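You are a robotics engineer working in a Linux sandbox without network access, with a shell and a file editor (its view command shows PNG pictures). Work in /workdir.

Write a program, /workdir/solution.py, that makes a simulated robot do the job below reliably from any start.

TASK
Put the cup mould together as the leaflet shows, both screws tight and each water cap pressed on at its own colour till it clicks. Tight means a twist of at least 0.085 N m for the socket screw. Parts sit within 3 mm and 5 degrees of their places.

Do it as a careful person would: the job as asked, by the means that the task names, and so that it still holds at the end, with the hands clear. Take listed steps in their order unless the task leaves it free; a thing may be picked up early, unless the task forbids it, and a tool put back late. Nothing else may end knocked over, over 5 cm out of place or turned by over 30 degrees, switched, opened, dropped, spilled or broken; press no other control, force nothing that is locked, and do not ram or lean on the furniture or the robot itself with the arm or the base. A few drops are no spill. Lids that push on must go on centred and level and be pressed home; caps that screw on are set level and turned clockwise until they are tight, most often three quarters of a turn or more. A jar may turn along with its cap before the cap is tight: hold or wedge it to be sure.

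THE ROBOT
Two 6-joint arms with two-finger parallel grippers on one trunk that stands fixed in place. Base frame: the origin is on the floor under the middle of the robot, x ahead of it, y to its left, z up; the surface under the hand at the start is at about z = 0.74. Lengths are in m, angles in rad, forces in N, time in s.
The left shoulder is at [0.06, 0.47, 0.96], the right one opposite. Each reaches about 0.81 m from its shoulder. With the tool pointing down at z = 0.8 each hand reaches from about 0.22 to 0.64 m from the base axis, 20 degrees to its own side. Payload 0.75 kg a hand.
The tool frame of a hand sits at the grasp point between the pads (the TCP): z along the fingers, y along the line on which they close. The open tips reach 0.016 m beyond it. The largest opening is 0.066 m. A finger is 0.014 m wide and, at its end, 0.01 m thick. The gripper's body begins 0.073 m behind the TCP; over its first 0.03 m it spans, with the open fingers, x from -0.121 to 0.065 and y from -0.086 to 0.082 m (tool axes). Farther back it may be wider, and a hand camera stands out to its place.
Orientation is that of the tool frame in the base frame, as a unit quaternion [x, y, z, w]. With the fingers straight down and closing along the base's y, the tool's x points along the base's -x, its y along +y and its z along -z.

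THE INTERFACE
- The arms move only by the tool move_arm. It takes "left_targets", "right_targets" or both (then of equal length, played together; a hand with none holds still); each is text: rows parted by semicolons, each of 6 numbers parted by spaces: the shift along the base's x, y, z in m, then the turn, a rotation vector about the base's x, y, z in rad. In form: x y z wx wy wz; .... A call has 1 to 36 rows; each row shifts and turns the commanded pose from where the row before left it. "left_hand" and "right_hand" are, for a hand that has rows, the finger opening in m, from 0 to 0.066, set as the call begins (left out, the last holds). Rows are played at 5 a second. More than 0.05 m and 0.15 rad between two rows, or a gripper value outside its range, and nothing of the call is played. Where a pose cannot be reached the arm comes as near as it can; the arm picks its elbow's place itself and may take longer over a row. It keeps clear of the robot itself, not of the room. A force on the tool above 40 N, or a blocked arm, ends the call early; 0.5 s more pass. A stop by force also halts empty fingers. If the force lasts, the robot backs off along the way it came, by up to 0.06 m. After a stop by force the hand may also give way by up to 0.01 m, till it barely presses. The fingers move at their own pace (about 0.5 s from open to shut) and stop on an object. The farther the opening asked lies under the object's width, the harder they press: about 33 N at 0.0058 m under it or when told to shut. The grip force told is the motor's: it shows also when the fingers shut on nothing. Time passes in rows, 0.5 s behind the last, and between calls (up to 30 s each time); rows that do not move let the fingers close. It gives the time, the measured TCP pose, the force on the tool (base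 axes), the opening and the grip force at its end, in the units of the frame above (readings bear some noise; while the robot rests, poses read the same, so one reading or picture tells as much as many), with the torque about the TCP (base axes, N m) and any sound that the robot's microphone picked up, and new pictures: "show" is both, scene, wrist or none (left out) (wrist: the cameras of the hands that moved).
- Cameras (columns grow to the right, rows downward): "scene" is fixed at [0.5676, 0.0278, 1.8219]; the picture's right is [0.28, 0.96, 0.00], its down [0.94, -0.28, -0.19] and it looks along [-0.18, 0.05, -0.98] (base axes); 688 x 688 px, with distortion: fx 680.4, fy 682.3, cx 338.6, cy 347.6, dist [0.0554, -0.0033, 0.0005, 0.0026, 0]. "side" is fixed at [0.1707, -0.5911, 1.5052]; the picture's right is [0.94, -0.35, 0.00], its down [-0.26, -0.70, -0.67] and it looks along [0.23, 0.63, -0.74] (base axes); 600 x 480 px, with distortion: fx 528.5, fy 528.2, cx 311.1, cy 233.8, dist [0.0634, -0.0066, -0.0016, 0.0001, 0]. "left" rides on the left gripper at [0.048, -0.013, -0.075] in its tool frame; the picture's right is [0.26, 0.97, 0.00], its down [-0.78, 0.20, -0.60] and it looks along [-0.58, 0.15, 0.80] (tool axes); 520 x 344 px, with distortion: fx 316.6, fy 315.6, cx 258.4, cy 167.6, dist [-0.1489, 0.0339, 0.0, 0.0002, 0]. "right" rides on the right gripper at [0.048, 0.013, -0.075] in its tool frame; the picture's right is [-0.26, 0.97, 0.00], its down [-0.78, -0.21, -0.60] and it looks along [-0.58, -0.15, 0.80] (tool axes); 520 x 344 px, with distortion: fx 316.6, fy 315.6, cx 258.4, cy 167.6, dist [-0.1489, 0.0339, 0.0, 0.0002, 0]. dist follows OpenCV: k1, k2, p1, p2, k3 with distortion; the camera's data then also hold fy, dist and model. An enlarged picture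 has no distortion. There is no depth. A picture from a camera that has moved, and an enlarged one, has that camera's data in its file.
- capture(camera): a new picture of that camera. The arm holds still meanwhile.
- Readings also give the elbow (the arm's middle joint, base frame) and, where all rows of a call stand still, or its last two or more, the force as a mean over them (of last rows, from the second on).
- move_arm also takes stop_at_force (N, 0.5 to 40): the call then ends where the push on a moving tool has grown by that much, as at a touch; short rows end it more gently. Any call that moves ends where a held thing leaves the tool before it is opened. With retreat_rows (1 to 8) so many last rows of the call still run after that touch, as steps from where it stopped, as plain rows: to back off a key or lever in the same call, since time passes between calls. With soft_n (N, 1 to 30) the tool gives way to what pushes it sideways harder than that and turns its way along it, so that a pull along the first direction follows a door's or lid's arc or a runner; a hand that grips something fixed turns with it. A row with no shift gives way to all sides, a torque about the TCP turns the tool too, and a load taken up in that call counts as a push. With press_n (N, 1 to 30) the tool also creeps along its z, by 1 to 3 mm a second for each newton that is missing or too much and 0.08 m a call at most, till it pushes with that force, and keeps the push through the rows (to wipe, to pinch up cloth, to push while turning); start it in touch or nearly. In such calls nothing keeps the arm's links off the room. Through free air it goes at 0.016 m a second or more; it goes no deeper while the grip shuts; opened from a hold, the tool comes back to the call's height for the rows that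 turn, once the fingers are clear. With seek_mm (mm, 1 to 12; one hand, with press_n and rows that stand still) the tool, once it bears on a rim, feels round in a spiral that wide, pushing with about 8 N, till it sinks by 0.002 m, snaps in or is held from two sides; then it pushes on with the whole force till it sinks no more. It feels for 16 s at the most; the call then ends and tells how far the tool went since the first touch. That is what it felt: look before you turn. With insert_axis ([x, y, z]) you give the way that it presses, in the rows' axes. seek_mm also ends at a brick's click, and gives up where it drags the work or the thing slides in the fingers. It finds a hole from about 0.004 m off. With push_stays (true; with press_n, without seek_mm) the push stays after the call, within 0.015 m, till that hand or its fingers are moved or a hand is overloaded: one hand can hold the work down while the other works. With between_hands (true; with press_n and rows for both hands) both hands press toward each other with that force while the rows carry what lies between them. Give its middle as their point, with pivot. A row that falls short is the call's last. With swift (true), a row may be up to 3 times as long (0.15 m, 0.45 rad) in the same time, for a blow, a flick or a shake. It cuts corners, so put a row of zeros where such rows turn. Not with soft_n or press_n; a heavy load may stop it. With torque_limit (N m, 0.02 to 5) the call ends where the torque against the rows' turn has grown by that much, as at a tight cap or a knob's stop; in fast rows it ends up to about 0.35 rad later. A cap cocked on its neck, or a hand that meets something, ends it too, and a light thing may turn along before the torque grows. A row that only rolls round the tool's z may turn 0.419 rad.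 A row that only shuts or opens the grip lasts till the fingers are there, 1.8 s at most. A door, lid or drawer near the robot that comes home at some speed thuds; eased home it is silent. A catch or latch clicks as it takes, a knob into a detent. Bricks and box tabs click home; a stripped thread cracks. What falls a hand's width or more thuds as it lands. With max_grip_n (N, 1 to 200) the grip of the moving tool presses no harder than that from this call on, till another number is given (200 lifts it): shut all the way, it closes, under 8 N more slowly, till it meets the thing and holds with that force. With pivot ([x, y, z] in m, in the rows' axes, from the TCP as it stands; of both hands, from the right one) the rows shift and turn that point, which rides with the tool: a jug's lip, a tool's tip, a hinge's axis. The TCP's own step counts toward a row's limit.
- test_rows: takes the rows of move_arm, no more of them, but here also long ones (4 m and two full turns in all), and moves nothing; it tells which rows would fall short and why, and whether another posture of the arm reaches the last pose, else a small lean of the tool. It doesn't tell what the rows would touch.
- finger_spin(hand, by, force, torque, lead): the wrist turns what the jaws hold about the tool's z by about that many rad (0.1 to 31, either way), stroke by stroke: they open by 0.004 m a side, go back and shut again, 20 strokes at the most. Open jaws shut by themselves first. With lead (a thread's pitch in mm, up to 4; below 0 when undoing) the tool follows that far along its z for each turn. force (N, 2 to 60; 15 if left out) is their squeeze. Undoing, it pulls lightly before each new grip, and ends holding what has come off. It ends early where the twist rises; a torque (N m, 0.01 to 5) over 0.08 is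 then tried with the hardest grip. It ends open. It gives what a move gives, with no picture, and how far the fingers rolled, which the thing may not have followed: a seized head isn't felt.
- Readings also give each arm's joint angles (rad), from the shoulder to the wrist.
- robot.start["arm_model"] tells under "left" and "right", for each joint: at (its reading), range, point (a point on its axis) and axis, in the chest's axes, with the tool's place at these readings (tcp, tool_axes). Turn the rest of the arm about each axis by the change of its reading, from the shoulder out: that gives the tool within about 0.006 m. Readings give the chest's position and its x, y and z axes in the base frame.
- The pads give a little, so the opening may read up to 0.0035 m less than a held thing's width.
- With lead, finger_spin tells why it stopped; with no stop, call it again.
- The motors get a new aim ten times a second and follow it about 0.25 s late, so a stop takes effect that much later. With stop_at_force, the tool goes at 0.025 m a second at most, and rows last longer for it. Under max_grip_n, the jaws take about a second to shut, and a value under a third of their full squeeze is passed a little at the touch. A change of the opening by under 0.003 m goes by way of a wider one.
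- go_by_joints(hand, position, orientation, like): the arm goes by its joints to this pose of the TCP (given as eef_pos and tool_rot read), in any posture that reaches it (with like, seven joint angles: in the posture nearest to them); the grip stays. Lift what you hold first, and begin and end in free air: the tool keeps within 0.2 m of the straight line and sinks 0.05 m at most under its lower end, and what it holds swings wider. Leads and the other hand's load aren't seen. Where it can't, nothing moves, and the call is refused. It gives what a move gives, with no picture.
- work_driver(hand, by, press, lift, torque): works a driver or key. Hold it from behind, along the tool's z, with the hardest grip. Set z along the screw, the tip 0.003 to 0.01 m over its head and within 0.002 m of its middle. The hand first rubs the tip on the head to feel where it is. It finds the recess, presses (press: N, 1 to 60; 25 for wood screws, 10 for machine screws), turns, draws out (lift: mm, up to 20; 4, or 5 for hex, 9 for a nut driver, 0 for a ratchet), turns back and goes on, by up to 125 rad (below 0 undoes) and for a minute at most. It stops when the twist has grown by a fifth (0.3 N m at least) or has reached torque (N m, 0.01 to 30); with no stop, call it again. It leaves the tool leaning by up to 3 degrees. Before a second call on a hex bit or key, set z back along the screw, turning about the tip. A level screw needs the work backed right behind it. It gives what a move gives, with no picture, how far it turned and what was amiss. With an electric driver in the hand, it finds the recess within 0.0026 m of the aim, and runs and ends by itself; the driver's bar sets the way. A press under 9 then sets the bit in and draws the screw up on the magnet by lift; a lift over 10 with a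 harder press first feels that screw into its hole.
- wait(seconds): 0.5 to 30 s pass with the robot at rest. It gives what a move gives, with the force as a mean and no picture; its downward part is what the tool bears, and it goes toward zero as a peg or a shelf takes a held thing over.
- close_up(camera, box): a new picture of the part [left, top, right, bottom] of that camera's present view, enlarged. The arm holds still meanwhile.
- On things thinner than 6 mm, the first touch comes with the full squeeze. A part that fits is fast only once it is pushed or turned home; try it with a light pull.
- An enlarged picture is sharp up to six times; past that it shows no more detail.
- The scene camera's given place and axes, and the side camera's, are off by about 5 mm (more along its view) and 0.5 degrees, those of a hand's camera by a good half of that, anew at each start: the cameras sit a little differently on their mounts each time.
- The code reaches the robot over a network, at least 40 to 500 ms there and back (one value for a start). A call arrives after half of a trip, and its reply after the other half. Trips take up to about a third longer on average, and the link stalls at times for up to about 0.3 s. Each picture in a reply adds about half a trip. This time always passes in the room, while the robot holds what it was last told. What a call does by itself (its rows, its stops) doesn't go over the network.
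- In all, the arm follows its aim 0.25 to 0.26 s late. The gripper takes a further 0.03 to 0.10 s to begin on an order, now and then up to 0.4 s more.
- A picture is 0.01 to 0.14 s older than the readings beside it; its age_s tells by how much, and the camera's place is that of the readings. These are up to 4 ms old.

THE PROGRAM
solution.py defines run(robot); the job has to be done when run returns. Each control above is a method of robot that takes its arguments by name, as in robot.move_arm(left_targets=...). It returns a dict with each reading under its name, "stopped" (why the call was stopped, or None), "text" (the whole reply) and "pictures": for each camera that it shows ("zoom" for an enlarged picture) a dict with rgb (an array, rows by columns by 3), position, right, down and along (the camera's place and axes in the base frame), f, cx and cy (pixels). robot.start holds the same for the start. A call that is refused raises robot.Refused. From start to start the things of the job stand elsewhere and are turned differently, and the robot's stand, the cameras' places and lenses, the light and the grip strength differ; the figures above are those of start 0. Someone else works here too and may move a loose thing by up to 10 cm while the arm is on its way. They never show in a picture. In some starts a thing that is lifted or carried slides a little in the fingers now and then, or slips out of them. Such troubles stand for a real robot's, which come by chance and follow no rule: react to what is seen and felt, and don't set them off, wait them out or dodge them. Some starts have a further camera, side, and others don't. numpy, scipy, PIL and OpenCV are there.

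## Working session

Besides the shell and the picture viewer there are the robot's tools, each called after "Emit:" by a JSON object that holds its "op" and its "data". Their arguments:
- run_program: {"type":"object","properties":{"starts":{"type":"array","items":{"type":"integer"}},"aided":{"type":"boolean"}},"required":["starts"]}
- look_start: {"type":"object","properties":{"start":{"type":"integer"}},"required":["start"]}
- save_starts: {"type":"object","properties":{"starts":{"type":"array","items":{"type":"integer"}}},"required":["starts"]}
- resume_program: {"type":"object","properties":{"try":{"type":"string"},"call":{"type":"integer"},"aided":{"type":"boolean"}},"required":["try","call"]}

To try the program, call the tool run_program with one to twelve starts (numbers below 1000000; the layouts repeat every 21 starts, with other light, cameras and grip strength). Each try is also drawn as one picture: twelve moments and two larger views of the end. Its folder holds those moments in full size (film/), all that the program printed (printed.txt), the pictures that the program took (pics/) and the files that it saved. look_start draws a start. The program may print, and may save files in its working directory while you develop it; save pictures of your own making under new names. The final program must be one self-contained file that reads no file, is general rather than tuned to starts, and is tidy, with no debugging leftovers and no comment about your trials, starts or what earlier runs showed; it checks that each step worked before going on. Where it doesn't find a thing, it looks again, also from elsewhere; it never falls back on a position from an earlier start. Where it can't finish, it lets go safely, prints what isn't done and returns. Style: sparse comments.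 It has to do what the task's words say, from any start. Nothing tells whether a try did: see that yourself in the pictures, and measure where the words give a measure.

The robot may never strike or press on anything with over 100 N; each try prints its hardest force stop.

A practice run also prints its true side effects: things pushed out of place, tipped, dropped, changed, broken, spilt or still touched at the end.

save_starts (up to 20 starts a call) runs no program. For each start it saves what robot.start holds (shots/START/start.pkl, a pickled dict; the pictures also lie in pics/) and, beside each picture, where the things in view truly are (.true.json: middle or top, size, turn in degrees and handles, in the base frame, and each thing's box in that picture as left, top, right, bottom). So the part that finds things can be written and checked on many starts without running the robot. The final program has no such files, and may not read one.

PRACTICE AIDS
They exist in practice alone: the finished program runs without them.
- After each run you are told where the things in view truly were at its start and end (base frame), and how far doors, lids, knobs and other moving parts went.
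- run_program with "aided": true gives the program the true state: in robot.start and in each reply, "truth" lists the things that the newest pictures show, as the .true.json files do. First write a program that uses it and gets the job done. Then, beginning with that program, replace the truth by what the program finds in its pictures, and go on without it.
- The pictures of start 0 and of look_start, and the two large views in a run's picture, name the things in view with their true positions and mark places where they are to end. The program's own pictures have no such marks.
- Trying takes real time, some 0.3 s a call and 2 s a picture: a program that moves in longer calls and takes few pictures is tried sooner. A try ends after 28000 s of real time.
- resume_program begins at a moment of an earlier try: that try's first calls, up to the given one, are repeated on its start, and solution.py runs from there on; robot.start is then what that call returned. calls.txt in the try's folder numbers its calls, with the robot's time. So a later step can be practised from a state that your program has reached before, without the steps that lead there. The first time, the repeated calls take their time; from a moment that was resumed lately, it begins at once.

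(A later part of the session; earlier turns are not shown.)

```bash
cd /workdir && for s in 1 6; do echo "== $s"; grep "TRUTH\|tighten\|turned" runs/013_start$s/printed.txt runs/013_start$s/log.txt 2>/dev/null | sed "s/^[^[]*//; s/'name': 'socket screw', //; s/'size'[^]]*\], //; s/'box'[^]]*\]//; s/  */ /g" | cut -c1-200 | head -70; done
```

```text
== 1
[372 p111 742s 871r] TRUTH {'centre': [0.442, 0.037, 0.822], 'yaw': -9.0, 'tilt': 0, 'foot_top_z': [0.81, 0.834]}
[399 p117 782s 920r] TRUTH {'centre': [0.476, -0.076, 0.825], 'yaw': 16.0, 'tilt': 1, 'foot_top_z': [0.813, 0.837]}
[400 p117 784s 923r] TRUTH {'centre': [0.477, -0.077, 0.823], 'yaw': 17.0, 'tilt': 1, 'foot_top_z': [0.811, 0.835]}
[401 p117 785s 926r] TRUTH {'centre': [0.476, -0.077, 0.822], 'yaw': 16.0, 'tilt': 0, 'foot_top_z': [0.81, 0.834]}
[402 p117 786s 928r] TRUTH {'centre': [0.476, -0.077, 0.822], 'yaw': 17.0, 'tilt': 0, 'foot_top_z': [0.81, 0.834]}
[406 p118 792s 934r] tighten left 8.0 [ 37.5 -142.5] [0.0023 0. 0.0351]
[417 p119 818s 961r] TRUTH {'centre': [0.442, 0.037, 0.822], 'yaw': -67.0, 'tilt': 0, 'foot_top_z': [0.81, 0.834]}
[418 p119 821s 970r] TRUTH {'centre': [0.442, 0.038, 0.822], 'yaw': -124.0, 'tilt': 0, 'foot_top_z': [0.81, 0.834]}
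[419 p119 823s 975r] TRUTH {'centre': [0.442, 0.038, 0.821], 'yaw': 178.0, 'tilt': 0, 'foot_top_z': [0.809, 0.833]}
[430 p120 840s 1001r] TRUTH {'centre': [0.442, 0.038, 0.821], 'yaw': 119.0, 'tilt': 0, 'foot_top_z': [0.809, 0.833]}
[431 p120 842s 1009r] TRUTH {'centre': [0.441, 0.038, 0.821], 'yaw': 60.0, 'tilt': 0, 'foot_top_z': [0.809, 0.833]}
[432 p120 845s 1017r] TRUTH {'centre': [0.442, 0.038, 0.821], 'yaw': 1.0, 'tilt': 0, 'foot_top_z': [0.809, 0.833]}
[442 p121 859s 1033r] TRUTH {'centre': [0.476, -0.076, 0.822], 'yaw': 16.0, 'tilt': 0, 'foot_top_z': [0.81, 0.834]}
[443 p121 862s 1042r] TRUTH {'centre': [0.442, 0.038, 0.821], 'yaw': -58.0, 'tilt': 0, 'foot_top_z': [0.809, 0.833]}
[444 p121 864s 1048r] TRUTH {'centre': [0.442, 0.038, 0.821], 'yaw': -118.0, 'tilt': 0, 'foot_top_z': [0.809, 0.833]}
[444 p121 864s 1048r] TRUTH {'centre': [0.476, -0.076, 0.822], 'yaw': 17.0, 'tilt': 0, 'foot_top_z': [0.81, 0.834]}
[445 p121 866s 1055r] TRUTH {'centre': [0.442, 0.038, 0.82], 'yaw': -177.0, 'tilt': 0, 'foot_top_z': [0.808, 0.832]}
[446 p121 867s 1058r] TRUTH {'centre': [0.442, 0.038, 0.821], 'yaw': -176.0, 'tilt': 0, 'foot_top_z': [0.809, 0.833]}
[447 p121 868s 1059r] TRUTH {'centre': [0.442, 0.038, 0.82], 'yaw': -177.0, 'tilt': 0, 'foot_top_z': [0.808, 0.832]}
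[454 p122 880s 1070r] TRUTH {'centre': [0.442, 0.038, 0.821], 'yaw': -176.0, 'tilt': 0, 'foot_top_z': [0.809, 0.833]}
[455 p122 882s 1076r] TRUTH {'centre': [0.442, 0.038, 0.82], 'yaw': 125.0, 'tilt': 0, 'foot_top_z': [0.808, 0.832]}
[456 p122 885s 1083r] TRUTH {'centre': [0.442, 0.038, 0.82], 'yaw': 65.0, 'tilt': 0, 'foot_top_z': [0.808, 0.832]}
[456 p122 885s 1083r] TRUTH {'centre': [0.476, -0.076, 0.822], 'yaw': 16.0, 'tilt': 0, 'foot_top_z': [0.81, 0.834]}
[457 p122 887s 1089r] TRUTH {'centre': [0.442, 0.038, 0.82], 'yaw': 6.0, 'tilt': 0, 'foot_top_z': [0.808, 0.832]}
[466 p123 902s 1106r] TRUTH {'centre': [0.442, 0.038, 0.82], 'yaw': -53.0, 'tilt': 0, 'foot_top_z': [0.808, 0.832]}
[467 p123 905s 1111r] TRUTH {'centre': [0.442, 0.038, 0.82], 'yaw': -113.0, 'tilt': 0, 'foot_top_z': [0.808, 0.832]}
[468 p123 907s 1116r] TRUTH {'centre': [0.442, 0.038, 0.82], 'yaw': -172.0, 'tilt': 0, 'foot_top_z': [0.808, 0.832]}
[469 p123 908s 1118r] TRUTH {'centre': [0.476, -0.076, 0.822], 'yaw': 17.0, 'tilt': 0, 'foot_top_z': [0.81, 0.834]}
[478 p124 922s 1129r] TRUTH {'centre': [0.443, 0.037, 0.82], 'yaw': -173.0, 'tilt': 0, 'foot_top_z': [0.808, 0.832]}
[478 p124 922s 1129r] TRUTH {'centre': [0.476, -0.077, 0.822], 'yaw': 16.0, 'tilt': 0, 'foot_top_z': [0.81, 0.834]}
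[479 p124 924s 1135r] TRUTH {'centre': [0.442, 0.037, 0.819], 'yaw': 128.0, 'tilt': 0, 'foot_top_z': [0.807, 0.831]}
[479 p124 924s 1135r] TRUTH {'centre': [0.476, -0.076, 0.822], 'yaw': 17.0, 'tilt': 0, 'foot_top_z': [0.81, 0.834]}
[480 p124 927s 1140r] TRUTH {'centre': [0.442, 0.038, 0.819], 'yaw': 68.0, 'tilt': 0, 'foot_top_z': [0.807, 0.831]}
[481 p124 929s 1146r] TRUTH {'centre': [0.442, 0.038, 0.819], 'yaw': 7.0, 'tilt': 0, 'foot_top_z': [0.807, 0.831]}
[482 p124 930s 1148r] TRUTH {'centre': [0.442, 0.038, 0.821], 'yaw': 7.0, 'tilt': 1, 'foot_top_z': [0.809, 0.833]}
[483 p124 931s 1149r] TRUTH {'centre': [0.442, 0.038, 0.819], 'yaw': 7.0, 'tilt': 0, 'foot_top_z': [0.807, 0.831]}
[492 p125 946s 1166r] TRUTH {'centre': [0.442, 0.038, 0.819], 'yaw': -52.0, 'tilt': 0, 'foot_top_z': [0.807, 0.831]}
[493 p125 948s 1172r] TRUTH {'centre': [0.442, 0.038, 0.819], 'yaw': -113.0, 'tilt': 0, 'foot_top_z': [0.807, 0.831]}
[494 p125 951s 1179r] TRUTH {'centre': [0.442, 0.038, 0.819], 'yaw': -173.0, 'tilt': 0, 'foot_top_z': [0.806, 0.831]}
[495 p125 952s 1183r] TRUTH {'centre': [0.442, 0.038, 0.819], 'yaw': -173.0, 'tilt': 0, 'foot_top_z': [0.807, 0.831]}
[503 p126 966s 1202r] TRUTH {'centre': [0.442, 0.038, 0.818], 'yaw': 128.0, 'tilt': 0, 'foot_top_z': [0.806, 0.83]}
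[503 p126 966s 1202r] TRUTH {'centre': [0.476, -0.076, 0.822], 'yaw': 16.0, 'tilt': 0, 'foot_top_z': [0.81, 0.834]}
[504 p126 968s 1209r] TRUTH {'centre': [0.442, 0.038, 0.818], 'yaw': 68.0, 'tilt': 0, 'foot_top_z': [0.806, 0.83]}
[505 p126 971s 1214r] TRUTH {'centre': [0.442, 0.038, 0.818], 'yaw': 8.0, 'tilt': 0, 'foot_top_z': [0.806, 0.83]}
[511 p127 981s 1227r] TRUTH {'centre': [0.476, -0.076, 0.822], 'yaw': 17.0, 'tilt': 0, 'foot_top_z': [0.81, 0.834]}
[512 p127 984s 1231r] TRUTH {'centre': [0.443, 0.039, 0.818], 'yaw': -29.0, 'tilt': 0, 'foot_top_z': [0.806, 0.83]}
[512 p127 984s 1231r] TRUTH {'centre': [0.476, -0.076, 0.822], 'yaw': 16.0, 'tilt': 0, 'foot_top_z': [0.81, 0.834]}
[513 p127 986s 1234r] TRUTH {'centre': [0.443, 0.038, 0.818], 'yaw': -30.0, 'tilt': 0, 'foot_top_z': [0.806, 0.83]}
[514 p127 989s 1237r] TRUTH {'centre': [0.443, 0.039, 0.818], 'yaw': -31.0, 'tilt': 0, 'foot_top_z': [0.806, 0.83]}
[515 p127 990s 1240r] TRUTH {'centre': [0.442, 0.038, 0.818], 'yaw': -30.0, 'tilt': 0, 'foot_top_z': [0.806, 0.83]}
[522 p128 1003s 1251r] TRUTH {'centre': [0.442, 0.038, 0.818], 'yaw': -31.0, 'tilt': 0, 'foot_top_z': [0.806, 0.83]}
[523 p128 1005s 1254r] TRUTH {'centre': [0.442, 0.038, 0.818], 'yaw': -32.0, 'tilt': 0, 'foot_top_z': [0.806, 0.83]}
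[524 p128 1008s 1258r] TRUTH {'centre': [0.443, 0.038, 0.818], 'yaw': -33.0, 'tilt': 0, 'foot_top_z': [0.806, 0.83]}
[525 p128 1009s 1259r] TRUTH {'centre': [0.442, 0.038, 0.82], 'yaw': -33.0, 'tilt': 1, 'foot_top_z': [0.808, 0.832]}
[526 p128 1010s 1260r] TRUTH {'centre': [0.442, 0.038, 0.818], 'yaw': -33.0, 'tilt': 0, 'foot_top_z': [0.806, 0.83]}
[547 p130 1045s 1286r] TRUTH {'centre': [0.443, 0.038, 0.818], 'yaw': -34.0, 'tilt': 0, 'foot_top_z': [0.806, 0.83]}
[548 p130 1048s 1289r] TRUTH {'centre': [0.443, 0.038, 0.818], 'yaw': -35.0, 'tilt': 0, 'foot_top_z': [0.806, 0.83]}
[553 p130 1061s 1299r] tighten right 8.0 [135. -45.] [0.0023 0. 0.0351]
[563 p131 1088s 1318r] TRUTH {'centre': [0.442, 0.038, 0.818], 'yaw': -34.0, 'tilt': 0, 'foot_top_z': [0.806, 0.83]}
[563 p131 1088s 1318r] TRUTH {'centre': [0.478, -0.075, 0.822], 'yaw': -43.0, 'tilt': 0, 'foot_top_z': [0.81, 0.834]}
[564 p131 1090s 1321r] TRUTH {'centre': [0.478, -0.075, 0.822], 'yaw': -103.0, 'tilt': 0, 'foot_top_z': [0.81, 0.834]}
[565 p131 1092s 1324r] TRUTH {'centre': [0.478, -0.076, 0.821], 'yaw': -161.0, 'tilt': 0, 'foot_top_z': [0.809, 0.833]}
[567 p131 1096s 1330r] TRUTH {'centre': [0.477, -0.077, 0.821], 'yaw': -162.0, 'tilt': 0, 'foot_top_z': [0.809, 0.833]}
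[568 p131 1101s 1335r] TRUTH {'centre': [0.478, -0.076, 0.821], 'yaw': -161.0, 'tilt': 0, 'foot_top_z': [0.809, 0.833]}
[576 p132 1111s 1353r] TRUTH {'centre': [0.478, -0.076, 0.821], 'yaw': 141.0, 'tilt': 0, 'foot_top_z': [0.809, 0.833]}
[577 p132 1113s 1359r] TRUTH {'centre': [0.478, -0.076, 0.821], 'yaw': 86.0, 'tilt': 0, 'foot_top_z': [0.809, 0.833]}
[578 p132 1116s 1368r] TRUTH {'centre': [0.477, -0.077, 0.821], 'yaw': 30.0, 'tilt': 0, 'foot_top_z': [0.809, 0.833]}
[580 p132 1118s 1373r] TRUTH {'centre': [0.443, 0.037, 0.818], 'yaw': -35.0, 'tilt': 0, 'foot_top_z': [0.806, 0.83]}
[586 p133 1129s 1384r] TRUTH {'centre': [0.443, 0.037, 0.818], 'yaw': -34.0, 'tilt': 0, 'foot_top_z': [0.806, 0.83]}
[587 p133 1131s 1389r] TRUTH {'centre': [0.478, -0.077, 0.821], 'yaw': -27.0, 'tilt': 0, 'foot_top_z': [0.809, 0.833]}
== 6
[451 p146 869s 972r] TRUTH {'centre': [0.442, 0.138, 0.822], 'yaw': 53.0, 'tilt': 0, 'foot_top_z': [0.81, 0.834]}
[478 p152 910s 1015r] TRUTH {'centre': [0.476, 0.024, 0.822], 'yaw': 176.0, 'tilt': 0, 'foot_top_z': [0.81, 0.834]}
[479 p152 912s 1018r] TRUTH {'centre': [0.477, 0.024, 0.822], 'yaw': 177.0, 'tilt': 0, 'foot_top_z': [0.81, 0.834]}
[480 p152 913s 1022r] TRUTH {'centre': [0.442, 0.138, 0.822], 'yaw': 54.0, 'tilt': 0, 'foot_top_z': [0.81, 0.834]}
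[481 p152 914s 1026r] TRUTH {'centre': [0.477, 0.024, 0.822], 'yaw': 178.0, 'tilt': 0, 'foot_top_z': [0.81, 0.834]}
[484 p153 919s 1030r] tighten left 0.0 [ 52.5 -127.5] [0.0041 0. 0.034 ]
[493 p154 936s 1048r] TRUTH {'centre': [0.442, 0.138, 0.822], 'yaw': -5.0, 'tilt': 0, 'foot_top_z': [0.81, 0.834]}
[494 p154 938s 1053r] TRUTH {'centre': [0.442, 0.138, 0.822], 'yaw': -64.0, 'tilt': 0, 'foot_top_z': [0.81, 0.834]}
[494 p154 938s 1053r] TRUTH {'centre': [0.477, 0.024, 0.822], 'yaw': 177.0, 'tilt': 0, 'foot_top_z': [0.81, 0.834]}
[495 p154 940s 1060r] TRUTH {'centre': [0.442, 0.138, 0.821], 'yaw': -123.0, 'tilt': 0, 'foot_top_z': [0.809, 0.833]}
[495 p154 940s 1060r] TRUTH {'centre': [0.477, 0.024, 0.822], 'yaw': 178.0, 'tilt': 0, 'foot_top_z': [0.81, 0.834]}
[506 p155 959s 1080r] TRUTH {'centre': [0.442, 0.138, 0.821], 'yaw': 179.0, 'tilt': 0, 'foot_top_z': [0.809, 0.833]}
[507 p155 961s 1088r] TRUTH {'centre': [0.442, 0.138, 0.821], 'yaw': 120.0, 'tilt': 0, 'foot_top_z': [0.809, 0.833]}
[508 p155 964s 1097r] TRUTH {'centre': [0.442, 0.138, 0.821], 'yaw': 65.0, 'tilt': 0, 'foot_top_z': [0.809, 0.833]}
[508 p155 964s 1097r] TRUTH {'centre': [0.477, 0.025, 0.822], 'yaw': 177.0, 'tilt': 0, 'foot_top_z': [0.81, 0.834]}
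[510 p155 966s 1103r] TRUTH {'centre': [0.477, 0.025, 0.822], 'yaw': 178.0, 'tilt': 0, 'foot_top_z': [0.81, 0.834]}
[517 p156 978s 1112r] TRUTH {'centre': [0.442, 0.138, 0.821], 'yaw': 66.0, 'tilt': 0, 'foot_top_z': [0.809, 0.833]}
[518 p156 980s 1119r] TRUTH {'centre': [0.442, 0.138, 0.821], 'yaw': 8.0, 'tilt': 0, 'foot_top_z': [0.809, 0.833]}
[518 p156 980s 1119r] TRUTH {'centre': [0.477, 0.024, 0.822], 'yaw': 177.0, 'tilt': 0, 'foot_top_z': [0.81, 0.834]}
[519 p156 983s 1125r] TRUTH {'centre': [0.443, 0.138, 0.821], 'yaw': -50.0, 'tilt': 0, 'foot_top_z': [0.809, 0.833]}
[520 p156 986s 1131r] TRUTH {'centre': [0.443, 0.138, 0.821], 'yaw': -108.0, 'tilt': 0, 'foot_top_z': [0.808, 0.833]}
[521 p156 987s 1134r] TRUTH {'centre': [0.442, 0.138, 0.821], 'yaw': -108.0, 'tilt': 0, 'foot_top_z': [0.809, 0.833]}
[521 p156 987s 1134r] TRUTH {'centre': [0.477, 0.024, 0.822], 'yaw': 178.0, 'tilt': 0, 'foot_top_z': [0.81, 0.834]}
[529 p157 1001s 1150r] TRUTH {'centre': [0.442, 0.138, 0.82], 'yaw': -167.0, 'tilt': 0, 'foot_top_z': [0.808, 0.832]}
[530 p157 1004s 1158r] TRUTH {'centre': [0.442, 0.138, 0.82], 'yaw': 134.0, 'tilt': 0, 'foot_top_z': [0.808, 0.832]}
[530 p157 1004s 1158r] TRUTH {'centre': [0.477, 0.024, 0.822], 'yaw': 177.0, 'tilt': 0, 'foot_top_z': [0.81, 0.834]}
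[531 p157 1006s 1165r] TRUTH {'centre': [0.442, 0.138, 0.82], 'yaw': 74.0, 'tilt': 0, 'foot_top_z': [0.808, 0.832]}
[542 p158 1024s 1186r] TRUTH {'centre': [0.442, 0.138, 0.82], 'yaw': 14.0, 'tilt': 0, 'foot_top_z': [0.808, 0.832]}
[543 p158 1026s 1194r] TRUTH {'centre': [0.442, 0.138, 0.82], 'yaw': -45.0, 'tilt': 0, 'foot_top_z': [0.808, 0.832]}
[544 p158 1029s 1202r] TRUTH {'centre': [0.442, 0.138, 0.82], 'yaw': -105.0, 'tilt': 0, 'foot_top_z': [0.808, 0.832]}
[550 p159 1040s 1216r] TRUTH {'centre': [0.441, 0.138, 0.82], 'yaw': -104.0, 'tilt': 0, 'foot_top_z': [0.808, 0.832]}
[550 p159 1040s 1216r] TRUTH {'centre': [0.476, 0.025, 0.822], 'yaw': 178.0, 'tilt': 0, 'foot_top_z': [0.81, 0.834]}
[551 p159 1042s 1221r] TRUTH {'centre': [0.442, 0.138, 0.819], 'yaw': -164.0, 'tilt': 0, 'foot_top_z': [0.807, 0.831]}
[552 p159 1045s 1226r] TRUTH {'centre': [0.442, 0.138, 0.819], 'yaw': 136.0, 'tilt': 0, 'foot_top_z': [0.807, 0.831]}
[553 p159 1047s 1232r] TRUTH {'centre': [0.442, 0.138, 0.819], 'yaw': 77.0, 'tilt': 0, 'foot_top_z': [0.807, 0.831]}
[561 p160 1061s 1250r] TRUTH {'centre': [0.477, 0.024, 0.822], 'yaw': 175.0, 'tilt': 0, 'foot_top_z': [0.81, 0.834]}
[562 p160 1063s 1256r] TRUTH {'centre': [0.443, 0.138, 0.819], 'yaw': 18.0, 'tilt': 0, 'foot_top_z': [0.807, 0.831]}
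[563 p160 1066s 1264r] TRUTH {'centre': [0.443, 0.138, 0.819], 'yaw': -42.0, 'tilt': 0, 'foot_top_z': [0.807, 0.831]}
[564 p160 1068s 1269r] TRUTH {'centre': [0.443, 0.138, 0.819], 'yaw': -101.0, 'tilt': 0, 'foot_top_z': [0.807, 0.831]}
[570 p161 1080s 1281r] TRUTH {'centre': [0.476, 0.025, 0.822], 'yaw': 177.0, 'tilt': 0, 'foot_top_z': [0.81, 0.834]}
[571 p161 1082s 1289r] TRUTH {'centre': [0.442, 0.138, 0.818], 'yaw': -160.0, 'tilt': 0, 'foot_top_z': [0.806, 0.83]}
[572 p161 1084s 1296r] TRUTH {'centre': [0.442, 0.138, 0.818], 'yaw': 140.0, 'tilt': 0, 'foot_top_z': [0.806, 0.83]}
[573 p161 1087s 1304r] TRUTH {'centre': [0.443, 0.139, 0.818], 'yaw': 82.0, 'tilt': 0, 'foot_top_z': [0.806, 0.83]}
[581 p162 1100s 1318r] TRUTH {'centre': [0.442, 0.138, 0.818], 'yaw': 83.0, 'tilt': 0, 'foot_top_z': [0.806, 0.83]}
[581 p162 1100s 1318r] TRUTH {'centre': [0.476, 0.025, 0.822], 'yaw': 178.0, 'tilt': 0, 'foot_top_z': [0.81, 0.834]}
[582 p162 1103s 1323r] TRUTH {'centre': [0.442, 0.138, 0.818], 'yaw': 47.0, 'tilt': 0, 'foot_top_z': [0.806, 0.83]}
[583 p162 1105s 1326r] TRUTH {'centre': [0.442, 0.138, 0.818], 'yaw': 46.0, 'tilt': 0, 'foot_top_z': [0.806, 0.83]}
[584 p162 1108s 1329r] TRUTH {'centre': [0.442, 0.138, 0.818], 'yaw': 45.0, 'tilt': 0, 'foot_top_z': [0.806, 0.83]}
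[584 p162 1108s 1329r] TRUTH {'centre': [0.475, 0.024, 0.822], 'yaw': 177.0, 'tilt': 0, 'foot_top_z': [0.81, 0.834]}
[593 p163 1123s 1342r] TRUTH {'centre': [0.475, 0.025, 0.822], 'yaw': 178.0, 'tilt': 0, 'foot_top_z': [0.81, 0.834]}
[595 p163 1128s 1351r] TRUTH {'centre': [0.443, 0.138, 0.818], 'yaw': 43.0, 'tilt': 0, 'foot_top_z': [0.806, 0.83]}
[595 p163 1128s 1351r] TRUTH {'centre': [0.475, 0.024, 0.822], 'yaw': 177.0, 'tilt': 0, 'foot_top_z': [0.81, 0.834]}
[596 p163 1130s 1355r] TRUTH {'centre': [0.475, 0.024, 0.822], 'yaw': 178.0, 'tilt': 0, 'foot_top_z': [0.81, 0.834]}
[607 p164 1148s 1373r] TRUTH {'centre': [0.442, 0.138, 0.818], 'yaw': 39.0, 'tilt': 0, 'foot_top_z': [0.806, 0.83]}
[608 p164 1150s 1377r] TRUTH {'centre': [0.442, 0.138, 0.818], 'yaw': 38.0, 'tilt': 0, 'foot_top_z': [0.806, 0.83]}
```

```bash
cd /workdir && cat src/plan.py src/order.py src/kin.py
```

```text
# For each kind: its width where it is held, the heights over its foot at which the fingertips may end,
# and the top of the band on which they bear (mm).
HOLD = {"core": (30, [22.5], 30), "ring": (38, [2.5], 9), "pillar": (12, [29, 41], 68), "stripper": (52, [2.5], 10),
        "cavity": (52, [12, 16], 28), "insert": (18, [29.8], 38), "runner": (52, [3], 14), "screw": (10, [16, 18.5], 23.5),
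        "bush": (24, [15.5], 24.3), "collar": (48, [2.8], 10.8), "red cap": (22, [6], 17.5), "blue cap": (22, [6], 17.5),
        "head": (10, [18.7], 23.5)}
# A plate can also be held by the web between its two big holes.
WEB = {"stripper": 22.6, "cavity": 23.8, "runner": 45.7}
PAD = np.array([(-6.1, 0, 0), (-0.9, 0, 15.3), (9.1, 0, 15.3), (12.1, 0, 0)]) * MM
LEANS = np.radians([0, 8, 15, 22, 29, 36, 41, 46, 50])
LOOK_BACK = 0.055


def block_points(*sections, step):
    """Points on the skin of a body given by its sections, (y, x0, x1, z0, z1) in mm."""
    sections, P = np.array(sections, float), []
    ys = np.linspace(*sections[[0, -1], 0], 2 + int(np.ptp(sections[:, 0]) / step))
    for y in ys:
        x0, x1, z0, z1 = (np.interp(y, sections[:, 0], c) for c in sections.T[1:])
        xs, zs = (np.linspace(a, b, 2 + int((b - a) / step)) for a, b in ((x0, x1), (z0, z1)))
        P += [(x, y, z) for x in xs for z in zs if x in (x0, x1) or z in (z0, z1) or y in ys[[0, -1]]]
    return np.array(P) * MM


@lru_cache
def hand_points(side, opening, step=7):
    """Points on the hand's skin, in the tool frame: rail, camera, bracket with its strut, wrist and fingers."""
    camera = 13 if side == "right" else -13
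    P = [block_points((-84, -21, 21, -104, -75), (-25, -32, 32, -104, -75), (25, -32, 32, -104, -75),
                      (84, -21, 21, -104, -75), step=step),
         block_points((camera - 12, 32, 66, -99, -74), (camera + 12, 32, 66, -99, -74), step=step),
         block_points((-28, -120, -56, -138, -95), (28, -120, -56, -138, -95), step=1.5 * step),
         block_points((-15, -56, -32, -120, -95), (15, -56, -32, -120, -95), step=step),
         block_points((-33, -36, 36, -235, -104), (33, -36, 36, -235, -104), step=2 * step)]
    sections = np.array([(15.3, -0.9, 9.1, 0, 2.5), (-38, -19, 20, 4.5, 25), (-50, -28, 29, 6, 25), (-75, -24, 24, 6, 26)])
    for z in np.r_[15.3:-8:-0.4 * step, -10:-75:-step]:
        x0, x1, y0, y1 = (np.interp(-z, -sections[:, 0], c) for c in sections.T[1:])
        P.append(np.array([(x, s * (opening / MM / 2 + y), z) for x in np.linspace(x0, x1, 4) for y in (y0, y1)
                           for s in (1, -1)]) * MM)
    return np.vstack(P)


Hold = namedtuple("Hold", "cost lean tool width openings")


def holds(kind):
    """The ways to hold a part, each with the tool's pose in the part's frame."""
    width, heights, top = HOLD[kind]
    plate = kind in PLATES
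    styles = [(0.5 * k, 0, width, height, (14, 9, 6), LEANS) for k, height in enumerate(heights)]
    if plate:
        styles.append((30, np.pi / 2, WEB[kind], top - 7, (10,), LEANS[:5]))
    out = []
    for cost, heading, width, height, margins, leans in styles:
        for lean, shift in product(leans, (0,) if plate else (0, -0.002, 0.002, -0.0035, 0.0035)):
            R = tool_rot(0, lean)
            T = pose(R, [shift - R[0] @ PINCH, 0, height * MM - (PAD @ R[2]).min()])
            x, _, z = apply(T, PAD[::-1]).T
            bearing = top * MM - np.interp(0, np.maximum.accumulate(x), z)
            if bearing > 0.0028:
                out.append(Hold(cost + 5 * lean ** 2 + (shift / 0.0022) ** 2 + (0.004 / bearing) ** 2, lean,
                                pose(rz(heading)) @ T, width * MM, [(width + m) * MM for m in margins]))
    return out


HOLDS = {kind: holds(kind) for kind in HOLD}


def yaw_of(T):
    return np.arctan2(T[1, 0], T[0, 0])


def upright(yaw, foot):
    return pose(rz(yaw), foot)


CELL, FAR = 0.003, 0.018
CORNER, CELLS = np.array([0.1, -0.75, TABLE - 0.006]), (270, 500, 92)


@lru_cache(60)
def imprint(solid, place):
    T = np.reshape(place, (4, 4))
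    P = apply(T, solid.skin)
    lo, hi = (np.clip((p - CORNER) / CELL, 0, CELLS).astype(int) for p in (P.min(0) - FAR, P.max(0) + FAR + CELL))
    box = tuple(map(slice, lo, hi))
    cells = CORNER + CELL * np.mgrid[box].reshape(3, -1).T
    return box, solid.gap(apply(inv(T), cells)).reshape(hi - lo).astype(np.float32)


class Room:
    """How far each place over the table lies from the nearest thing, up to FAR."""

    def __init__(self, bodies):
        self.bodies = bodies
        self.field = np.empty(CELLS, np.float32)
        self.field[:] = np.minimum(CORNER[2] - TABLE + CELL * np.arange(CELLS[2]), FAR)
        for solids, T in bodies:
            for box, gaps in (imprint(s, tuple(T.flat)) for s in solids):
                np.minimum(self.field[box], gaps, out=self.field[box])

    def gap(self, P):
        return map_coordinates(self.field, np.moveaxis((P - CORNER) / CELL, -1, 0), order=1, mode="nearest")

    def rise(self, kind, foot):
        """How far a part must be lifted to pass over what stands near it."""
        reach = np.linalg.norm(SHAPES[kind][0].hi[:2]) + 0.03
        P = np.vstack([apply(T, s.skin) for solids, T in self.bodies for s in solids if solids is not SHAPES["leaflet"]])
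        return max(P[np.hypot(*(P - foot)[:, :2].T) < reach, 2].max(initial=0) + 0.01 - foot[2], 0.025)


# The empty hand comes or goes by `back` along its fingers; `way` is the lift and the way back with the part.
Stance = namedtuple("Stance", "cost yaw opening back way")
Plan = namedtuple("Plan", "cost arm hold take put")
NO_STANCE = Stance(np.inf, 0, OPEN, 0, (0, 0))
NO_PLAN = Plan(np.inf, None, None, None, None)
LOW_WAYS = [(0.005, 0.06), (0.02, 0.06), (0.005, 0.1), (0.02, 0.1), (0.005, 0.14)]


def strain(arm, poses):
    """A cost for an elbow that is nearly straight and a wrist that is little bent or far rolled."""
    q = arm.joints(poses)
    cost = (np.maximum(0.95 - q[..., 2], 0) / 0.3) ** 2 + (np.maximum(0.55 - q[..., 4], 0) / 0.2) ** 2 + q[..., 5] ** 2 / 3
    return np.where(arm.reaches(poses), cost, np.inf)


def crowding(room, P):
    """A cost for how near points come to things or, less so, to the table; infinite where they touch."""
    height, gaps = P[..., 2] - TABLE, room.gap(P)
    table = np.where(gaps > height - 0.0002, 0.003, 0)
    nearest = (gaps + table).min(-1)
    cost = np.maximum(0.01 / np.maximum(nearest + 0.001, 1e-4) - 0.6, 0) ** 2
    return np.where((nearest > 0.0004) & (height.min(-1) > 0.002), cost, np.inf)


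def good_enough(choices, rate):
    """The cost and the best of the choices, which are rated in turn till one is good; later ones cost more."""
    best = (np.inf, choices[0])
    for k, choice in enumerate(choices):
        if best[0] > 1.5 * k + 0.5 or k == 0:
            best = min(best, (rate(choice) + 1.5 * k, choice), key=first)
    return best


class Stances:
    """The ways for one hand to take a part from T, or to put it there."""

    def __init__(self, room, arm, kind, T, taking):
        foot = T[:3, 3]
        self.room, self.arm, self.kind, self.known = room, arm, kind, {}
        rise = room.rise(kind, foot)
        self.ways = [(rise, 0.0)] + (LOW_WAYS if taking else [])
        if kind in PLATES:
            self.yaws = yaw_of(T) + np.array([0, np.pi])
        else:
            self.yaws = yaw_of(room.bodies[0][1]) + np.radians(np.arange(0, 360, 7.5))
        tools = np.array([upright(yaw, foot) for yaw in self.yaws]) @ np.array([h.tool for h in HOLDS[kind]])[:, None]
        costs = strain(arm, np.array([tools, raised(tools, 0.025 if taking else rise), backed(tools, LOOK_BACK)])).max(0)
        costs[arm.joints(raised(tools, TRAVEL - foot[2]))[..., 4] < LOWEST[4]] = np.inf
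        self.tools, self.costs, self.bounds = tools, costs, costs.copy()
        for h, hold in enumerate(HOLDS[kind]):
            fit = costs[h] < np.inf
            if fit.any():
                P = apply_each(tools[h, fit], hand_points(arm.side, hold.openings[-1], 30))
                self.bounds[h, fit] += crowding(room, P)

    def best(self, h):
        """The best stance with hold h."""
        if h not in self.known:
            best = NO_STANCE
            for y in np.argsort(self.bounds[h])[:12]:
                if self.bounds[h, y] < best.cost - 0.5:
                    best = min(best, self.closely(h, y, best.cost - self.costs[h, y]), key=first)
            self.known[h] = best
        return self.known[h]

    def least(self):
        """The cost of the best hold and stance."""
        costs, best = np.array([hold.cost for hold in HOLDS[self.kind]]), np.inf
        bounds = costs + self.bounds.min(1)
        for h in np.argsort(bounds):
            if bounds[h] < 0.8 * best - 1:
                best = min(best, costs[h] + self.best(h).cost)
        return best

    def rate(self, poses, P):
        poses = np.array(poses)
        return crowding(self.room, apply_each(poses, P).reshape(-1, 3)) if self.arm.reaches(poses).all() else np.inf

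    def closely(self, h, y, limit):
        arm, hold, tool = self.arm, HOLDS[self.kind][h], self.tools[h, y]
        skin = apply(inv(hold.tool), SHAPES[self.kind][0].skin)

        def loaded(way):
            poses = arm.way_up(tool, *way)
            free = len(spaced(way[0])) - 1
            part = self.room.gap(apply_each(np.array(poses[free:]), skin)).min()
            return self.rate(poses[1:], hand_points(arm.side, hold.width)) if part > 0.0025 else np.inf

        near = [backed(tool, d) for d in (0, 0.012, 0.03)]
        cost, opening = good_enough(hold.openings, lambda o: self.rate(near, hand_points(arm.side, o)))
        if cost >= limit:
            return NO_STANCE
        far, back = good_enough((LOOK_BACK, 0.1, 0.14),
                                lambda d: self.rate(arm.way_up(tool, 0, d)[3:], hand_points(arm.side, opening)))
        if far >= limit:
            return NO_STANCE
        out, way = good_enough(self.ways, loaded)
        return Stance(self.costs[h, y] + max(cost, far, out), self.yaws[y], opening, back, way)


def carry(takes, puts, best=NO_PLAN):
    """The best plan that joins the two, if it beats the one given."""
    kind = takes.kind
    bounds = np.array([hold.cost for hold in HOLDS[kind]]) + takes.bounds.min(1) + 1.5 * puts.bounds.min(1)
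    for h in np.argsort(bounds):
        if bounds[h] < 0.85 * best.cost - 0.5 and takes.best(h).cost < np.inf:
            hold, take, put = HOLDS[kind][h], takes.best(h), puts.best(h)
            best = min(best, Plan(hold.cost + take.cost + 1.5 * put.cost, takes.arm, hold, take, put), key=first)
    return best


# In the leaflet's order: the part, its places (mm, the mould's axes), the height of its foot there,
# and the height at which it meets a rim on the way down.
Step = namedtuple("Step", "kind places foot rim")
STEPS = [Step("core", [(30, 0), (-30, 0)], 12, 32),
         Step("ring", [(30, 0), (-30, 0)], 32, 54),
         Step("pillar", [(72, 0), (-72, 0)], 12, 32),
         Step("stripper", [(0, 0)], 32, 82),
         Step("cavity", [(0, 0)], 42, 82),
         Step("insert", [(30, 0), (-30, 0)], 42, 70),
         Step("runner", [(0, 0)], 70, 82),
         Step("screw", [(57, 17), (-57, -17)], 70, 84),
         Step("bush", [(0, 0)], 70.5, 84),
         Step("collar", [(0, 0)], 84, 96),
         Step("red cap", [(112, -36)], 12, 28),
         Step("blue cap", [(-112, -36)], 12, 28)]
STAGE = {step.kind: k for k, step in enumerate(STEPS)}
SCREW_HOME = 0.066
DETOUR = 30
Move = namedtuple("Move", "thing plan goal final")


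class Planner:
    """Chooses the next move: a part into the mould, or to a handier spot on the table."""

    def __init__(self, world, arms):
        self.world, self.arms, self.times = world, arms, {}
        feet = np.vstack([apply(t.T, s.skin) for t in world.things if t.kind != "leaflet" for s in t.solids])
        self.table = ConvexHull(feet[:, :2]).equations

    def waiting(self, kind=None):
        return [t for t in self.world.things if t.loose and not t.placed and kind in (None, t.kind)]

    def goals(self, kind):
        """The places for this kind that are still empty."""
        step, side = STEPS[STAGE[kind]], (self.world.red_side if "cap" in kind else 1, 1)
        goals = [self.world.one("base").T @ pose(p=np.r_[np.multiply(place, side), step.foot] * MM) for place in step.places]
        filled = [t.T[:2, 3] for t in self.world.things if t.placed and t.kind == kind]
        return [G for G in goals if all(np.linalg.norm(p - G[:2, 3]) > 0.01 for p in filled)]

    def foreseen(self, stage, *but):
        """The bodies as they will stand when that step begins."""
        stay = [t.body for t in self.world.things if t not in but and (t.placed or STAGE.get(t.kind, stage) >= stage)]
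        return stay + [(SHAPES[step.kind], G) for step in STEPS[:stage] for G in self.goals(step.kind)]

    def stances(self, bodies, kind, T, taking):
        room = Room(bodies)
        return [Stances(room, arm, kind, T, taking) for arm in self.arms]

    def take_cost(self, thing, bodies):
        return min(s.least() for s in self.stances(bodies, thing.kind, thing.T, True))

    def time_for(self, thing, stage):
        """The step at which the part is best picked up: the growing mould may bar the way to it later."""
        if thing not in self.times:
            own = STAGE[thing.kind]
            costs = {own: self.take_cost(thing, self.foreseen(own, thing))}
            if costs[own] > DETOUR:
                for k in range(own - 1, stage - 1, -1):
                    costs[k] = DETOUR + self.take_cost(thing, self.foreseen(k, thing))
            self.times[thing] = min(costs, key=costs.get)
            log("   time for", thing.kind, {k: round(c) if c < 1e9 else c for k, c in costs.items()}) if len(costs) > 1 else 0  #D
        return self.times[thing]

    def direct(self, thing, goal, bodies):
        """The best plan to carry the part to its goal, and the cost of doing so directly or by a detour."""
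        takes, puts = self.stances(bodies, thing.kind, thing.T, True), self.stances(bodies, thing.kind, goal, False)
        plan = NO_PLAN
        for pair in zip(takes, puts):
            plan = carry(*pair, plan)
        if plan.cost < DETOUR:
            return plan, plan.cost
        return plan, min(plan.cost, DETOUR + min(s.least() for s in takes) + 1.5 * min(s.least() for s in puts))

    def spots(self, kind, bodies, arms):
        """Free places on the table, those first that are roomy and handy for these arms."""
        points = np.array([(x, y, TABLE) for x in np.arange(*AREA[:, 0], 0.02) for y in np.arange(*AREA[:, 1], 0.02)])
        yaws = np.radians(np.arange(0, 180, 30)) if kind in PLATES else [0]
        poses = np.array([upright(yaw, p) for p in points for yaw in yaws])
        skin = SHAPES[kind][0].skin
        P = apply_each(poses, skin[::1 + len(skin) // 60])
        on_table = (P[..., :2] @ self.table[:, :2].T + self.table[:, 2]).max((1, 2)) < 0
        poses, clear = poses[on_table], gap(P[on_table], bodies, 0.08).min(1)
        costs = ((0.08 - clear) / 0.025) ** 2
        for arm in arms:
            d = (poses[:, :3, 3] - SHOULDER[arm.side]) * (1, 1, 0)
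            costs += ((np.linalg.norm(d, axis=1) - 0.54) / 0.09) ** 2
            if kind in PLATES:
                costs += 2 * (1 - ((d * poses[:, :3, 0]).sum(1) ** 2 / (d * d).sum(1)))
        out = []
        for T in poses[np.argsort(costs)][clear[np.argsort(costs)] > 0.012]:
            if all(np.linalg.norm((T - U)[:3, 3]) > 0.035 or abs(wrap(yaw_of(T) - yaw_of(U))) > 0.6 for U in out):
                out.append(T)
                if len(out) == 12:
                    break
        return out

    def detour(self, thing, goal):
        """The best move to a spot from which the part can be taken to its goal when its time comes."""
        kind, best, least = thing.kind, None, np.inf
        now, then = self.world.bodies(thing), self.foreseen(STAGE[kind], thing)
        room, later = Room(now), Room(then)
        for takes, puts in product(self.stances(now, kind, thing.T, True), self.stances(then, kind, goal, False)):
            bound = takes.least() + 1.5 * puts.least()
            for spot in self.spots(kind, now, (takes.arm, puts.arm)) if bound < least else ():
                if bound + 4 < least:
                    plan = carry(takes, Stances(room, takes.arm, kind, spot, False))
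                    if plan.cost < least:
                        cost = plan.cost + carry(Stances(later, puts.arm, kind, spot, True), puts).cost
                        if cost < least:
                            best, least = Move(thing, plan, spot, False), cost
        return best

    def aside(self, thing):
        moves = (self.detour(thing, goal) for goal in self.goals(thing.kind))
        return next((move for move in moves if move), None)

    def next_move(self, stage):
        kind = STEPS[stage].kind
        for thing in self.waiting():
            if thing.kind != kind and self.time_for(thing, stage) <= stage:
                self.times[thing] = STAGE[thing.kind]
                move = self.aside(thing)
                if move:
                    return move
        things, goals, options = self.waiting(kind), self.goals(kind), []
        for (i, thing), (j, goal) in product(enumerate(things), enumerate(goals)):
            plan, cost = self.direct(thing, goal, self.world.bodies(thing))
            then = 0
            if cost < np.inf and len(things) == len(goals) == 2:
                then = self.direct(things[1 - i], goals[1 - j], [*self.world.bodies(*things), (thing.solids, goal)])[1]
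            options.append((cost + min(then, 500), cost, Move(thing, plan, goal, True)))
        for _, cost, move in sorted(options, key=first):
            detour = self.detour(move.thing, move.goal) if cost < move.plan.cost else None
            if detour or move.plan.cost < np.inf:
                return detour or move
        for thing, other in product(things, self.waiting()):
            if 0 < np.linalg.norm(other.middle - thing.middle) < 0.15:
                move = self.take_cost(thing, self.world.bodies(thing, other)) < np.inf and self.aside(other)
                if move:
                    return move
        raise Trouble(f"no way to reach the {kind}" if things else f"the {kind} is not in sight")

    def refuge(self, arm):
        """A stance and a spot for setting down what the hand holds."""
        kind, bodies = arm.load.kind, self.world.bodies(arm.load)
        room, h = Room(bodies), next(h for h, hold in enumerate(HOLDS[kind]) if hold is arm.hold)
        found = [(Stances(room, arm, kind, spot, False).best(h), spot) for spot in self.spots(kind, bodies, [arm])]
        found = [(stance.cost + 0.3 * k, stance, spot) for k, (stance, spot) in enumerate(found) if stance.cost < np.inf]
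        if not found:
            raise Trouble(f"no room to set the {kind} down")
        return min(found, key=first)[1:]

    def strokes(self, screw):
        """The arm, hold and falling headings that give the longest stroke with a good bite on the screw's head."""
        room, best = Room(self.world.bodies(screw)), (np.inf,)
        yaws = np.radians(np.arange(360, -360, -7.5))
        frames = np.array([upright(yaw, [*screw.T[:2, 3], TABLE + SCREW_HOME]) for yaw in yaws])
        for arm, hold in product(self.arms, HOLDS["head"]):
            tools = frames @ hold.tool
            strains = strain(arm, np.array([tools, raised(tools, 0.025)])).max(0)
            fit = strains < 3
            if fit.any():
                P = hand_points(arm.side, hold.openings[0], 14)
                fit[fit] = room.gap(apply_each(tools[fit], P[P[:, 2] < 0])).min(1) > 0.005
            for n in (24, 20, 16, 13, 10, 8, 6):
                for i in np.flatnonzero(np.convolve(fit, np.ones(n + 1), "valid") > n):
                    cost = hold.cost + 40 / n + strains[i:i + n + 1].mean()
                    best = min(best, (cost, arm, hold, yaws[i:i + n + 1]), key=first)
        if best[0] == np.inf:
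            raise Trouble("no way to turn the screw")
        return best[1:]

UP = np.array([0.0, 0.0, 1.0])
SHOULDER = {"left": np.array([0.06, 0.47, 0.96]), "right": np.array([0.06, -0.47, 0.96])}
JOINT_SIGN = {"left": np.array([-1, 1, 1, -1, 1, -1]), "right": np.ones(6)}
ELBOW = np.array([0.05955, 0.0, 0.3])
FOREARM, HAND = 0.3, 0.1997


def first(pair):
    return pair[0]


def rot(v):
    return Rotation.from_rotvec(np.asarray(v, float)).as_matrix()


def rotvec(R):
    return Rotation.from_matrix(R).as_rotvec()


def rz(a):
    c, s = np.cos(a), np.sin(a)
    return np.array([[c, -s, 0], [s, c, 0], [0, 0, 1.0]])


def ry(a):
    c, s = np.cos(a), np.sin(a)
    return np.array([[c, 0, s], [0, 1.0, 0], [-s, 0, c]])


def pose(R=np.eye(3), p=(0, 0, 0)):
    T = np.eye(4)
    T[:3, :3], T[:3, 3] = R, p
    return T


def inv(T):
    return pose(T[:3, :3].T, -T[:3, :3].T @ T[:3, 3])


def apply(T, X):
    return np.asarray(X) @ T[:3, :3].T + T[:3, 3]


def apply_each(poses, X):
    return X @ np.swapaxes(poses[..., :3, :3], -1, -2) + poses[..., None, :3, 3]


def wrap(a):
    return (a + np.pi) % (2 * np.pi) - np.pi


def chain(side, q):
    """Tool pose, and a point on and the direction of each joint axis."""
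    p, R = SHOULDER[side], np.eye(3)
    points, axes = [], []
    links = (None, ELBOW, FOREARM * UP, None, None, HAND * UP)
    for j, link in enumerate(links):
        pitch = j in (1, 2, 4)
        points.append(p)
        axes.append(R[:, 1 if pitch else 2])
        R = R @ (ry if pitch else rz)(q[j])
        if link is not None:
            p = p + R @ link
    return pose(R, p), np.array(points), np.array(axes)


def fk(side, q):
    return chain(side, q)[0]


def jacobian(side, q):
    T, points, axes = chain(side, q)
    return np.vstack([np.cross(axes, T[:3, 3] - points).T, axes.T])


def wrist(side, T):
    return T[..., :3, 3] - HAND * T[..., :3, 2] - SHOULDER[side]


def ik(side, T):
    """The joint angles for a pose, or for each in an array of poses."""
    x, y, z = np.moveaxis(wrist(side, T), -1, 0)
    upper, bend = np.linalg.norm(ELBOW), np.arctan2(ELBOW[0], ELBOW[2])
    e = np.arccos(np.clip((x * x + y * y + z * z - upper ** 2 - FOREARM ** 2) / (2 * upper * FOREARM), -1, 1))
    q0 = np.arctan2(y, x)
    q1 = np.arctan2(np.hypot(x, y), z) - np.arctan2(FOREARM * np.sin(e), upper + FOREARM * np.cos(e)) - bend
    q2 = e + bend
    c0, s0, c, s = np.cos(q0), np.sin(q0), np.cos(q1 + q2), np.sin(q1 + q2)
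    forearm = np.array([(c0 * c, s0 * c, -s), (-s0, c0, 0 * c), (c0 * s, s0 * s, c)])
    M = np.einsum("ij...,...jk->ik...", forearm, T[..., :3, :3])
    return np.stack([q0, q1, q2, np.arctan2(M[1, 2], M[0, 2]), np.arccos(np.clip(M[2, 2], -1, 1)),
                     np.arctan2(M[2, 1], -M[2, 0])], -1)


def tool_rot(heading, lean=0.0):
    """Fingers down, the hand camera looking toward heading, the fingers leaning out that way."""
    return rz(heading) @ ry(np.pi - lean)
```

```bash
cd /workdir && sed -n '/^\[40[0-9] .*screw/,/^\[483 /p' runs/015_start1/log.txt | grep -v "still there" | cut -c1-220 | sed 's/  */ /g' | head -60; echo; grep -B3 "TROUBLE.*40 N" runs/015_start2/log.txt | grep -v "TEXT\|top" | cut -c1-150; grep tighten runs/015_start2/log.txt
```

```text
[408 p132 724s 1000r] screw right 41.0 [array([0.586, 0.525, 0.024, 0.055, 0.025, 0. ]), array([1.805, 0.525, 0.024, 0.055, 0.025, 0. ])] [ 0.6478 -0.0847 0.74 ] [0.4309 0.0298 0.81 ] True
[412 p133 743s 1013r] locate 106 0.76 [-0.4 1.2 -0.7 -1. -0.2 0.8] 3.9
[412 p133 743s 1013r] seen screw 0.6 [ 0.8 -0.6 -0. ]
[414 p134 745s 1016r] locate 100 0.73 [ 0.1 -0.5 -0. -0.5 0.1 0.1] 3.7
[414 p134 745s 1016r] seen screw 0.58 [ 0.4 0.6 -0. ]
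[419 p134 751s 1020r] at grasp 4 [ 1.6 0.6 2.3 13.7 -17.1 7. ]
[420 p134 752s 1021r] gripped 0.0 25.6 [ 1.9 1.6 3.7 13.9 -19.7 5.2]
[420 p134 752s 1021r] TROUBLE the fingers missed the screw
[424 p135 759s 1027r] locate 487 0.7 [ 1.4 -1.3 -0.3 3.3 -2.1 3.5] 3.7
[424 p135 759s 1028r] looking for ['screw']
[424 p135 759s 1028r] missing ['screw']
[426 p136 763s 1033r] locate 362 0.6 [ 0.9 2. -0.2 -0.1 -0.5 6.7] 3.8
[426 p136 763s 1033r] looking for ['screw']
[426 p136 763s 1033r] missing []
[426 p136 763s 1037r] screw right 8.0 [array([0.015, 0.263, 0.024, 0.055, 0.025, 0. ]), array([1.485, 0.787, 0.024, 0.055, 0.025, 0. ])] [ 0.5289 -0.2498 0.74 ] [ 0.4651 -0.0841 0.81 ] True
[428 p137 773s 1044r] locate 198 0.55 [-0.8 -0. 3.3 -8.9 2.8 -1.3] 3.7
[428 p137 773s 1044r] seen screw 0.69 [-0.4 0.7 -0. ]
[430 p138 775s 1047r] locate 147 0.65 [-0. -0.2 -0.4 -0.1 1.5 -1.5] 3.6
[430 p138 775s 1047r] seen screw 0.63 [ 0.3 -0.2 -0. ]
[435 p138 781s 1051r] at grasp 4 [ 0.1 -0.1 0.2 1.3 -2.4 0.9]
[436 p138 782s 1052r] gripped 0.0083 32.6 [ 1. 0.3 2.2 0.6 -1.6 1.6]
[437 p138 786s 1058r] lifted 0.0083 [-0.1, 0.9, -4.0]
[438 p139 786s 1059r] wide 0.42 0.79 [ 1.5 0.3 0.9 -1.8 4.1 0. ]
[438 p139 786s 1059r] in hand 0.79 [ 1.43 -0.09 0.9 ] [-0.04 0.25 0. ]
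[440 p140 790s 1064r] in hand 0.76 [ 1.36 -0.2 1.15] [-0.1 0.5 0. ]
[440 p140 790s 1064r] locate 574 0.69 [ 0.6 -1.5 -1.2 5.8 -4.3 3.4] 2.8
[440 p140 790s 1064r] top 0.89 [0.14 0.24]
[442 p141 791s 1066r] in hand 0.8 [ 1.46 -0.27 1.06] [-0.14 0.51 0. ]
[442 p141 791s 1067r] locate 592 0.67 [-0.2 -0.2 0.1 2.4 -1.5 -0.5] 1.6
[442 p141 791s 1067r] top 0.9 [0.17 0.28]
[442 p141 791s 1067r] hover [-0.45 -0.12 19.89 0.12 -0.06 -0.02]
[444 p141 794s 1069r] ready [-1. -0.08 15.33 0.15 0.24 -0.14]
[445 p141 795s 1070r] touch [-0.41 -0.08 12.86 0.14 0.07 -0.15] [1.8, 1.1, 1.9]
[446 p141 798s 1082r] rubbed [-3.55 0.11 4.37 -0.09 0.95 -0.15] [-6.6, -5.5, 0.4]
[447 p142 798s 1084r] wide 0.58 0.58 [-0. 0. -0.1 -1.1 0.6 0. ]
[447 p142 798s 1084r] in hand 0.58 [ 1.44 -0.26 0.97] [-0.16 0.57 0. ]
[447 p142 798s 1084r] locate 541 0.52 [ 0.2 0.7 -0. -1.2 2.2 1.8] 2.1
[447 p142 798s 1084r] top 0.38 [0.17 0.28]
[447 p142 798s 1084r] now at [-3.58 0.11 4.28 -0.11 1.01 -0.15]
[448 p142 801s 1090r] down [-1.22 -1.1 -1.63 -0.16 0.34 -0.1 ] [-1.6, -0.3, 3.6]
[449 p142 802s 1095r] pressed 6 [-0.9 -1.11 -2.16 -0.18 0.17 0.01] [1.9, 2.2, 11.8]
[450 p143 802s 1096r] wide 0.52 0.54 [ 0.2 0.2 -0. -41.9 41.8 -0. ]
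[450 p143 802s 1096r] in hand 0.52 [ 1.7 -0.21 0.74] [-0.16 0.78 0. ]
[450 p143 802s 1097r] locate 524 0.59 [-0.1 1.5 0.8 -3.7 5.1 0. ] 2.5
[450 p143 802s 1097r] top 0.48 [0.17 0.28]
[450 p143 802s 1097r] sits [ 0.07 0.13 -1.69 -0.12 0.54 0.02]
[454 p144 807s 1105r] locate 583 0.54 [ 1. 0.2 0.3 -1.9 -0.5 0.3] 2.1
[454 p144 807s 1105r] top 0.49 [0.17 0.28]
[454 p144 807s 1105r] placed screw 0.68 [-0.4 0.6 -3.5 -5.1 -3.9 -0. ]
[455 p144 809s 1107r] screw right 29.0 [array([10.127, 0.263, 0.024, 0.055, 0.082, 0. ]), array([1.484, 0.918, 0.024, 0.055, 0.025, 0. ])] [ 0.4152 -0.1109 0.752 ] [0.4309 0.0298 0.81 ] True
[457 p145 814s 1111r] locate 517 0.73 [-0.7 -1.6 1.3 -1.9 0.9 3.9] 3.8
[457 p145 814s 1111r] seen screw 0.2 [-0.5 -0.8 -0. ]
[457 p145 814s 1111r] TROUBLE the screw is not where it was
[461 p146 821s 1117r] locate 739 0.76 [ 1. -1.8 1.7 -0.5 -0.1 2.2] 3.7
[461 p146 821s 1117r] looking for ['screw']
[461 p146 821s 1118r] missing ['screw']
[463 p147 826s 1122r] locate 785 0.69 [-0.8 -0.6 -0.2 2.3 3.8 -0.8] 3.7
[463 p147 826s 1122r] looking for ['screw']
[463 p147 826s 1123r] missing ['screw']
[465 p148 834s 1129r] locate 560 0.76 [ 2. -2. 2.1 -3.3 1.4 0.1] 3.8

[632 p166 1208s 1966r]    rests [ 0.5 -0.4 -1.  -3.   3.  -8.3] [-1.1, -0.9, 3.1]
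--
[712 p175 1364s 2236r]    rests [ 0.6 -0.3 -1.1  0.1  0.7 -0.1] [1.5, 1.0, 10.0]
--
[729 p177 1392s 2281r]    rests [ 1.  -1.  -0.7 -1.9 -6.7  0.8] [3.2, 2.5, 10.3]
--
[854 p191 1640s 2689r]    rests [-0.6 -0.8 -0.4  1.5 -2.   1.1] [0.8, 0.2, 8.6]
--
[1177 p227 2234s 3654r]    rests [ 0.7  0.5 -0.7  4.8  1.4  1.3] [1.5, -0.1, 7.2]
--
[1194 p229 2265s 3712r]    rests [ 0.4 -1.2 -0.5 -3.  -4.7 -1.4] [2.8, 1.2, 9.6]
[483 p149 910s 1349r] tighten right 0.0 [135. -45.] [0.0041 0.     0.034 ]
[635 p166 1212s 1974r] tighten right 0.0 [135. -45.] [0.0041 0.     0.034 ]
[715 p175 1369s 2244r] tighten right 0.0 [135. -45.] [0.0041 0.     0.034 ]
[732 p177 1397s 2287r] tighten right 0.0 [135. -45.] [0.0041 0.     0.034 ]
[857 p191 1645s 2695r] tighten right 0.0 [135. -45.] [0.0041 0.     0.034 ]
[1180 p227 2239s 3663r] tighten right 0.0 [135. -45.] [0.0041 0.     0.034 ]
```

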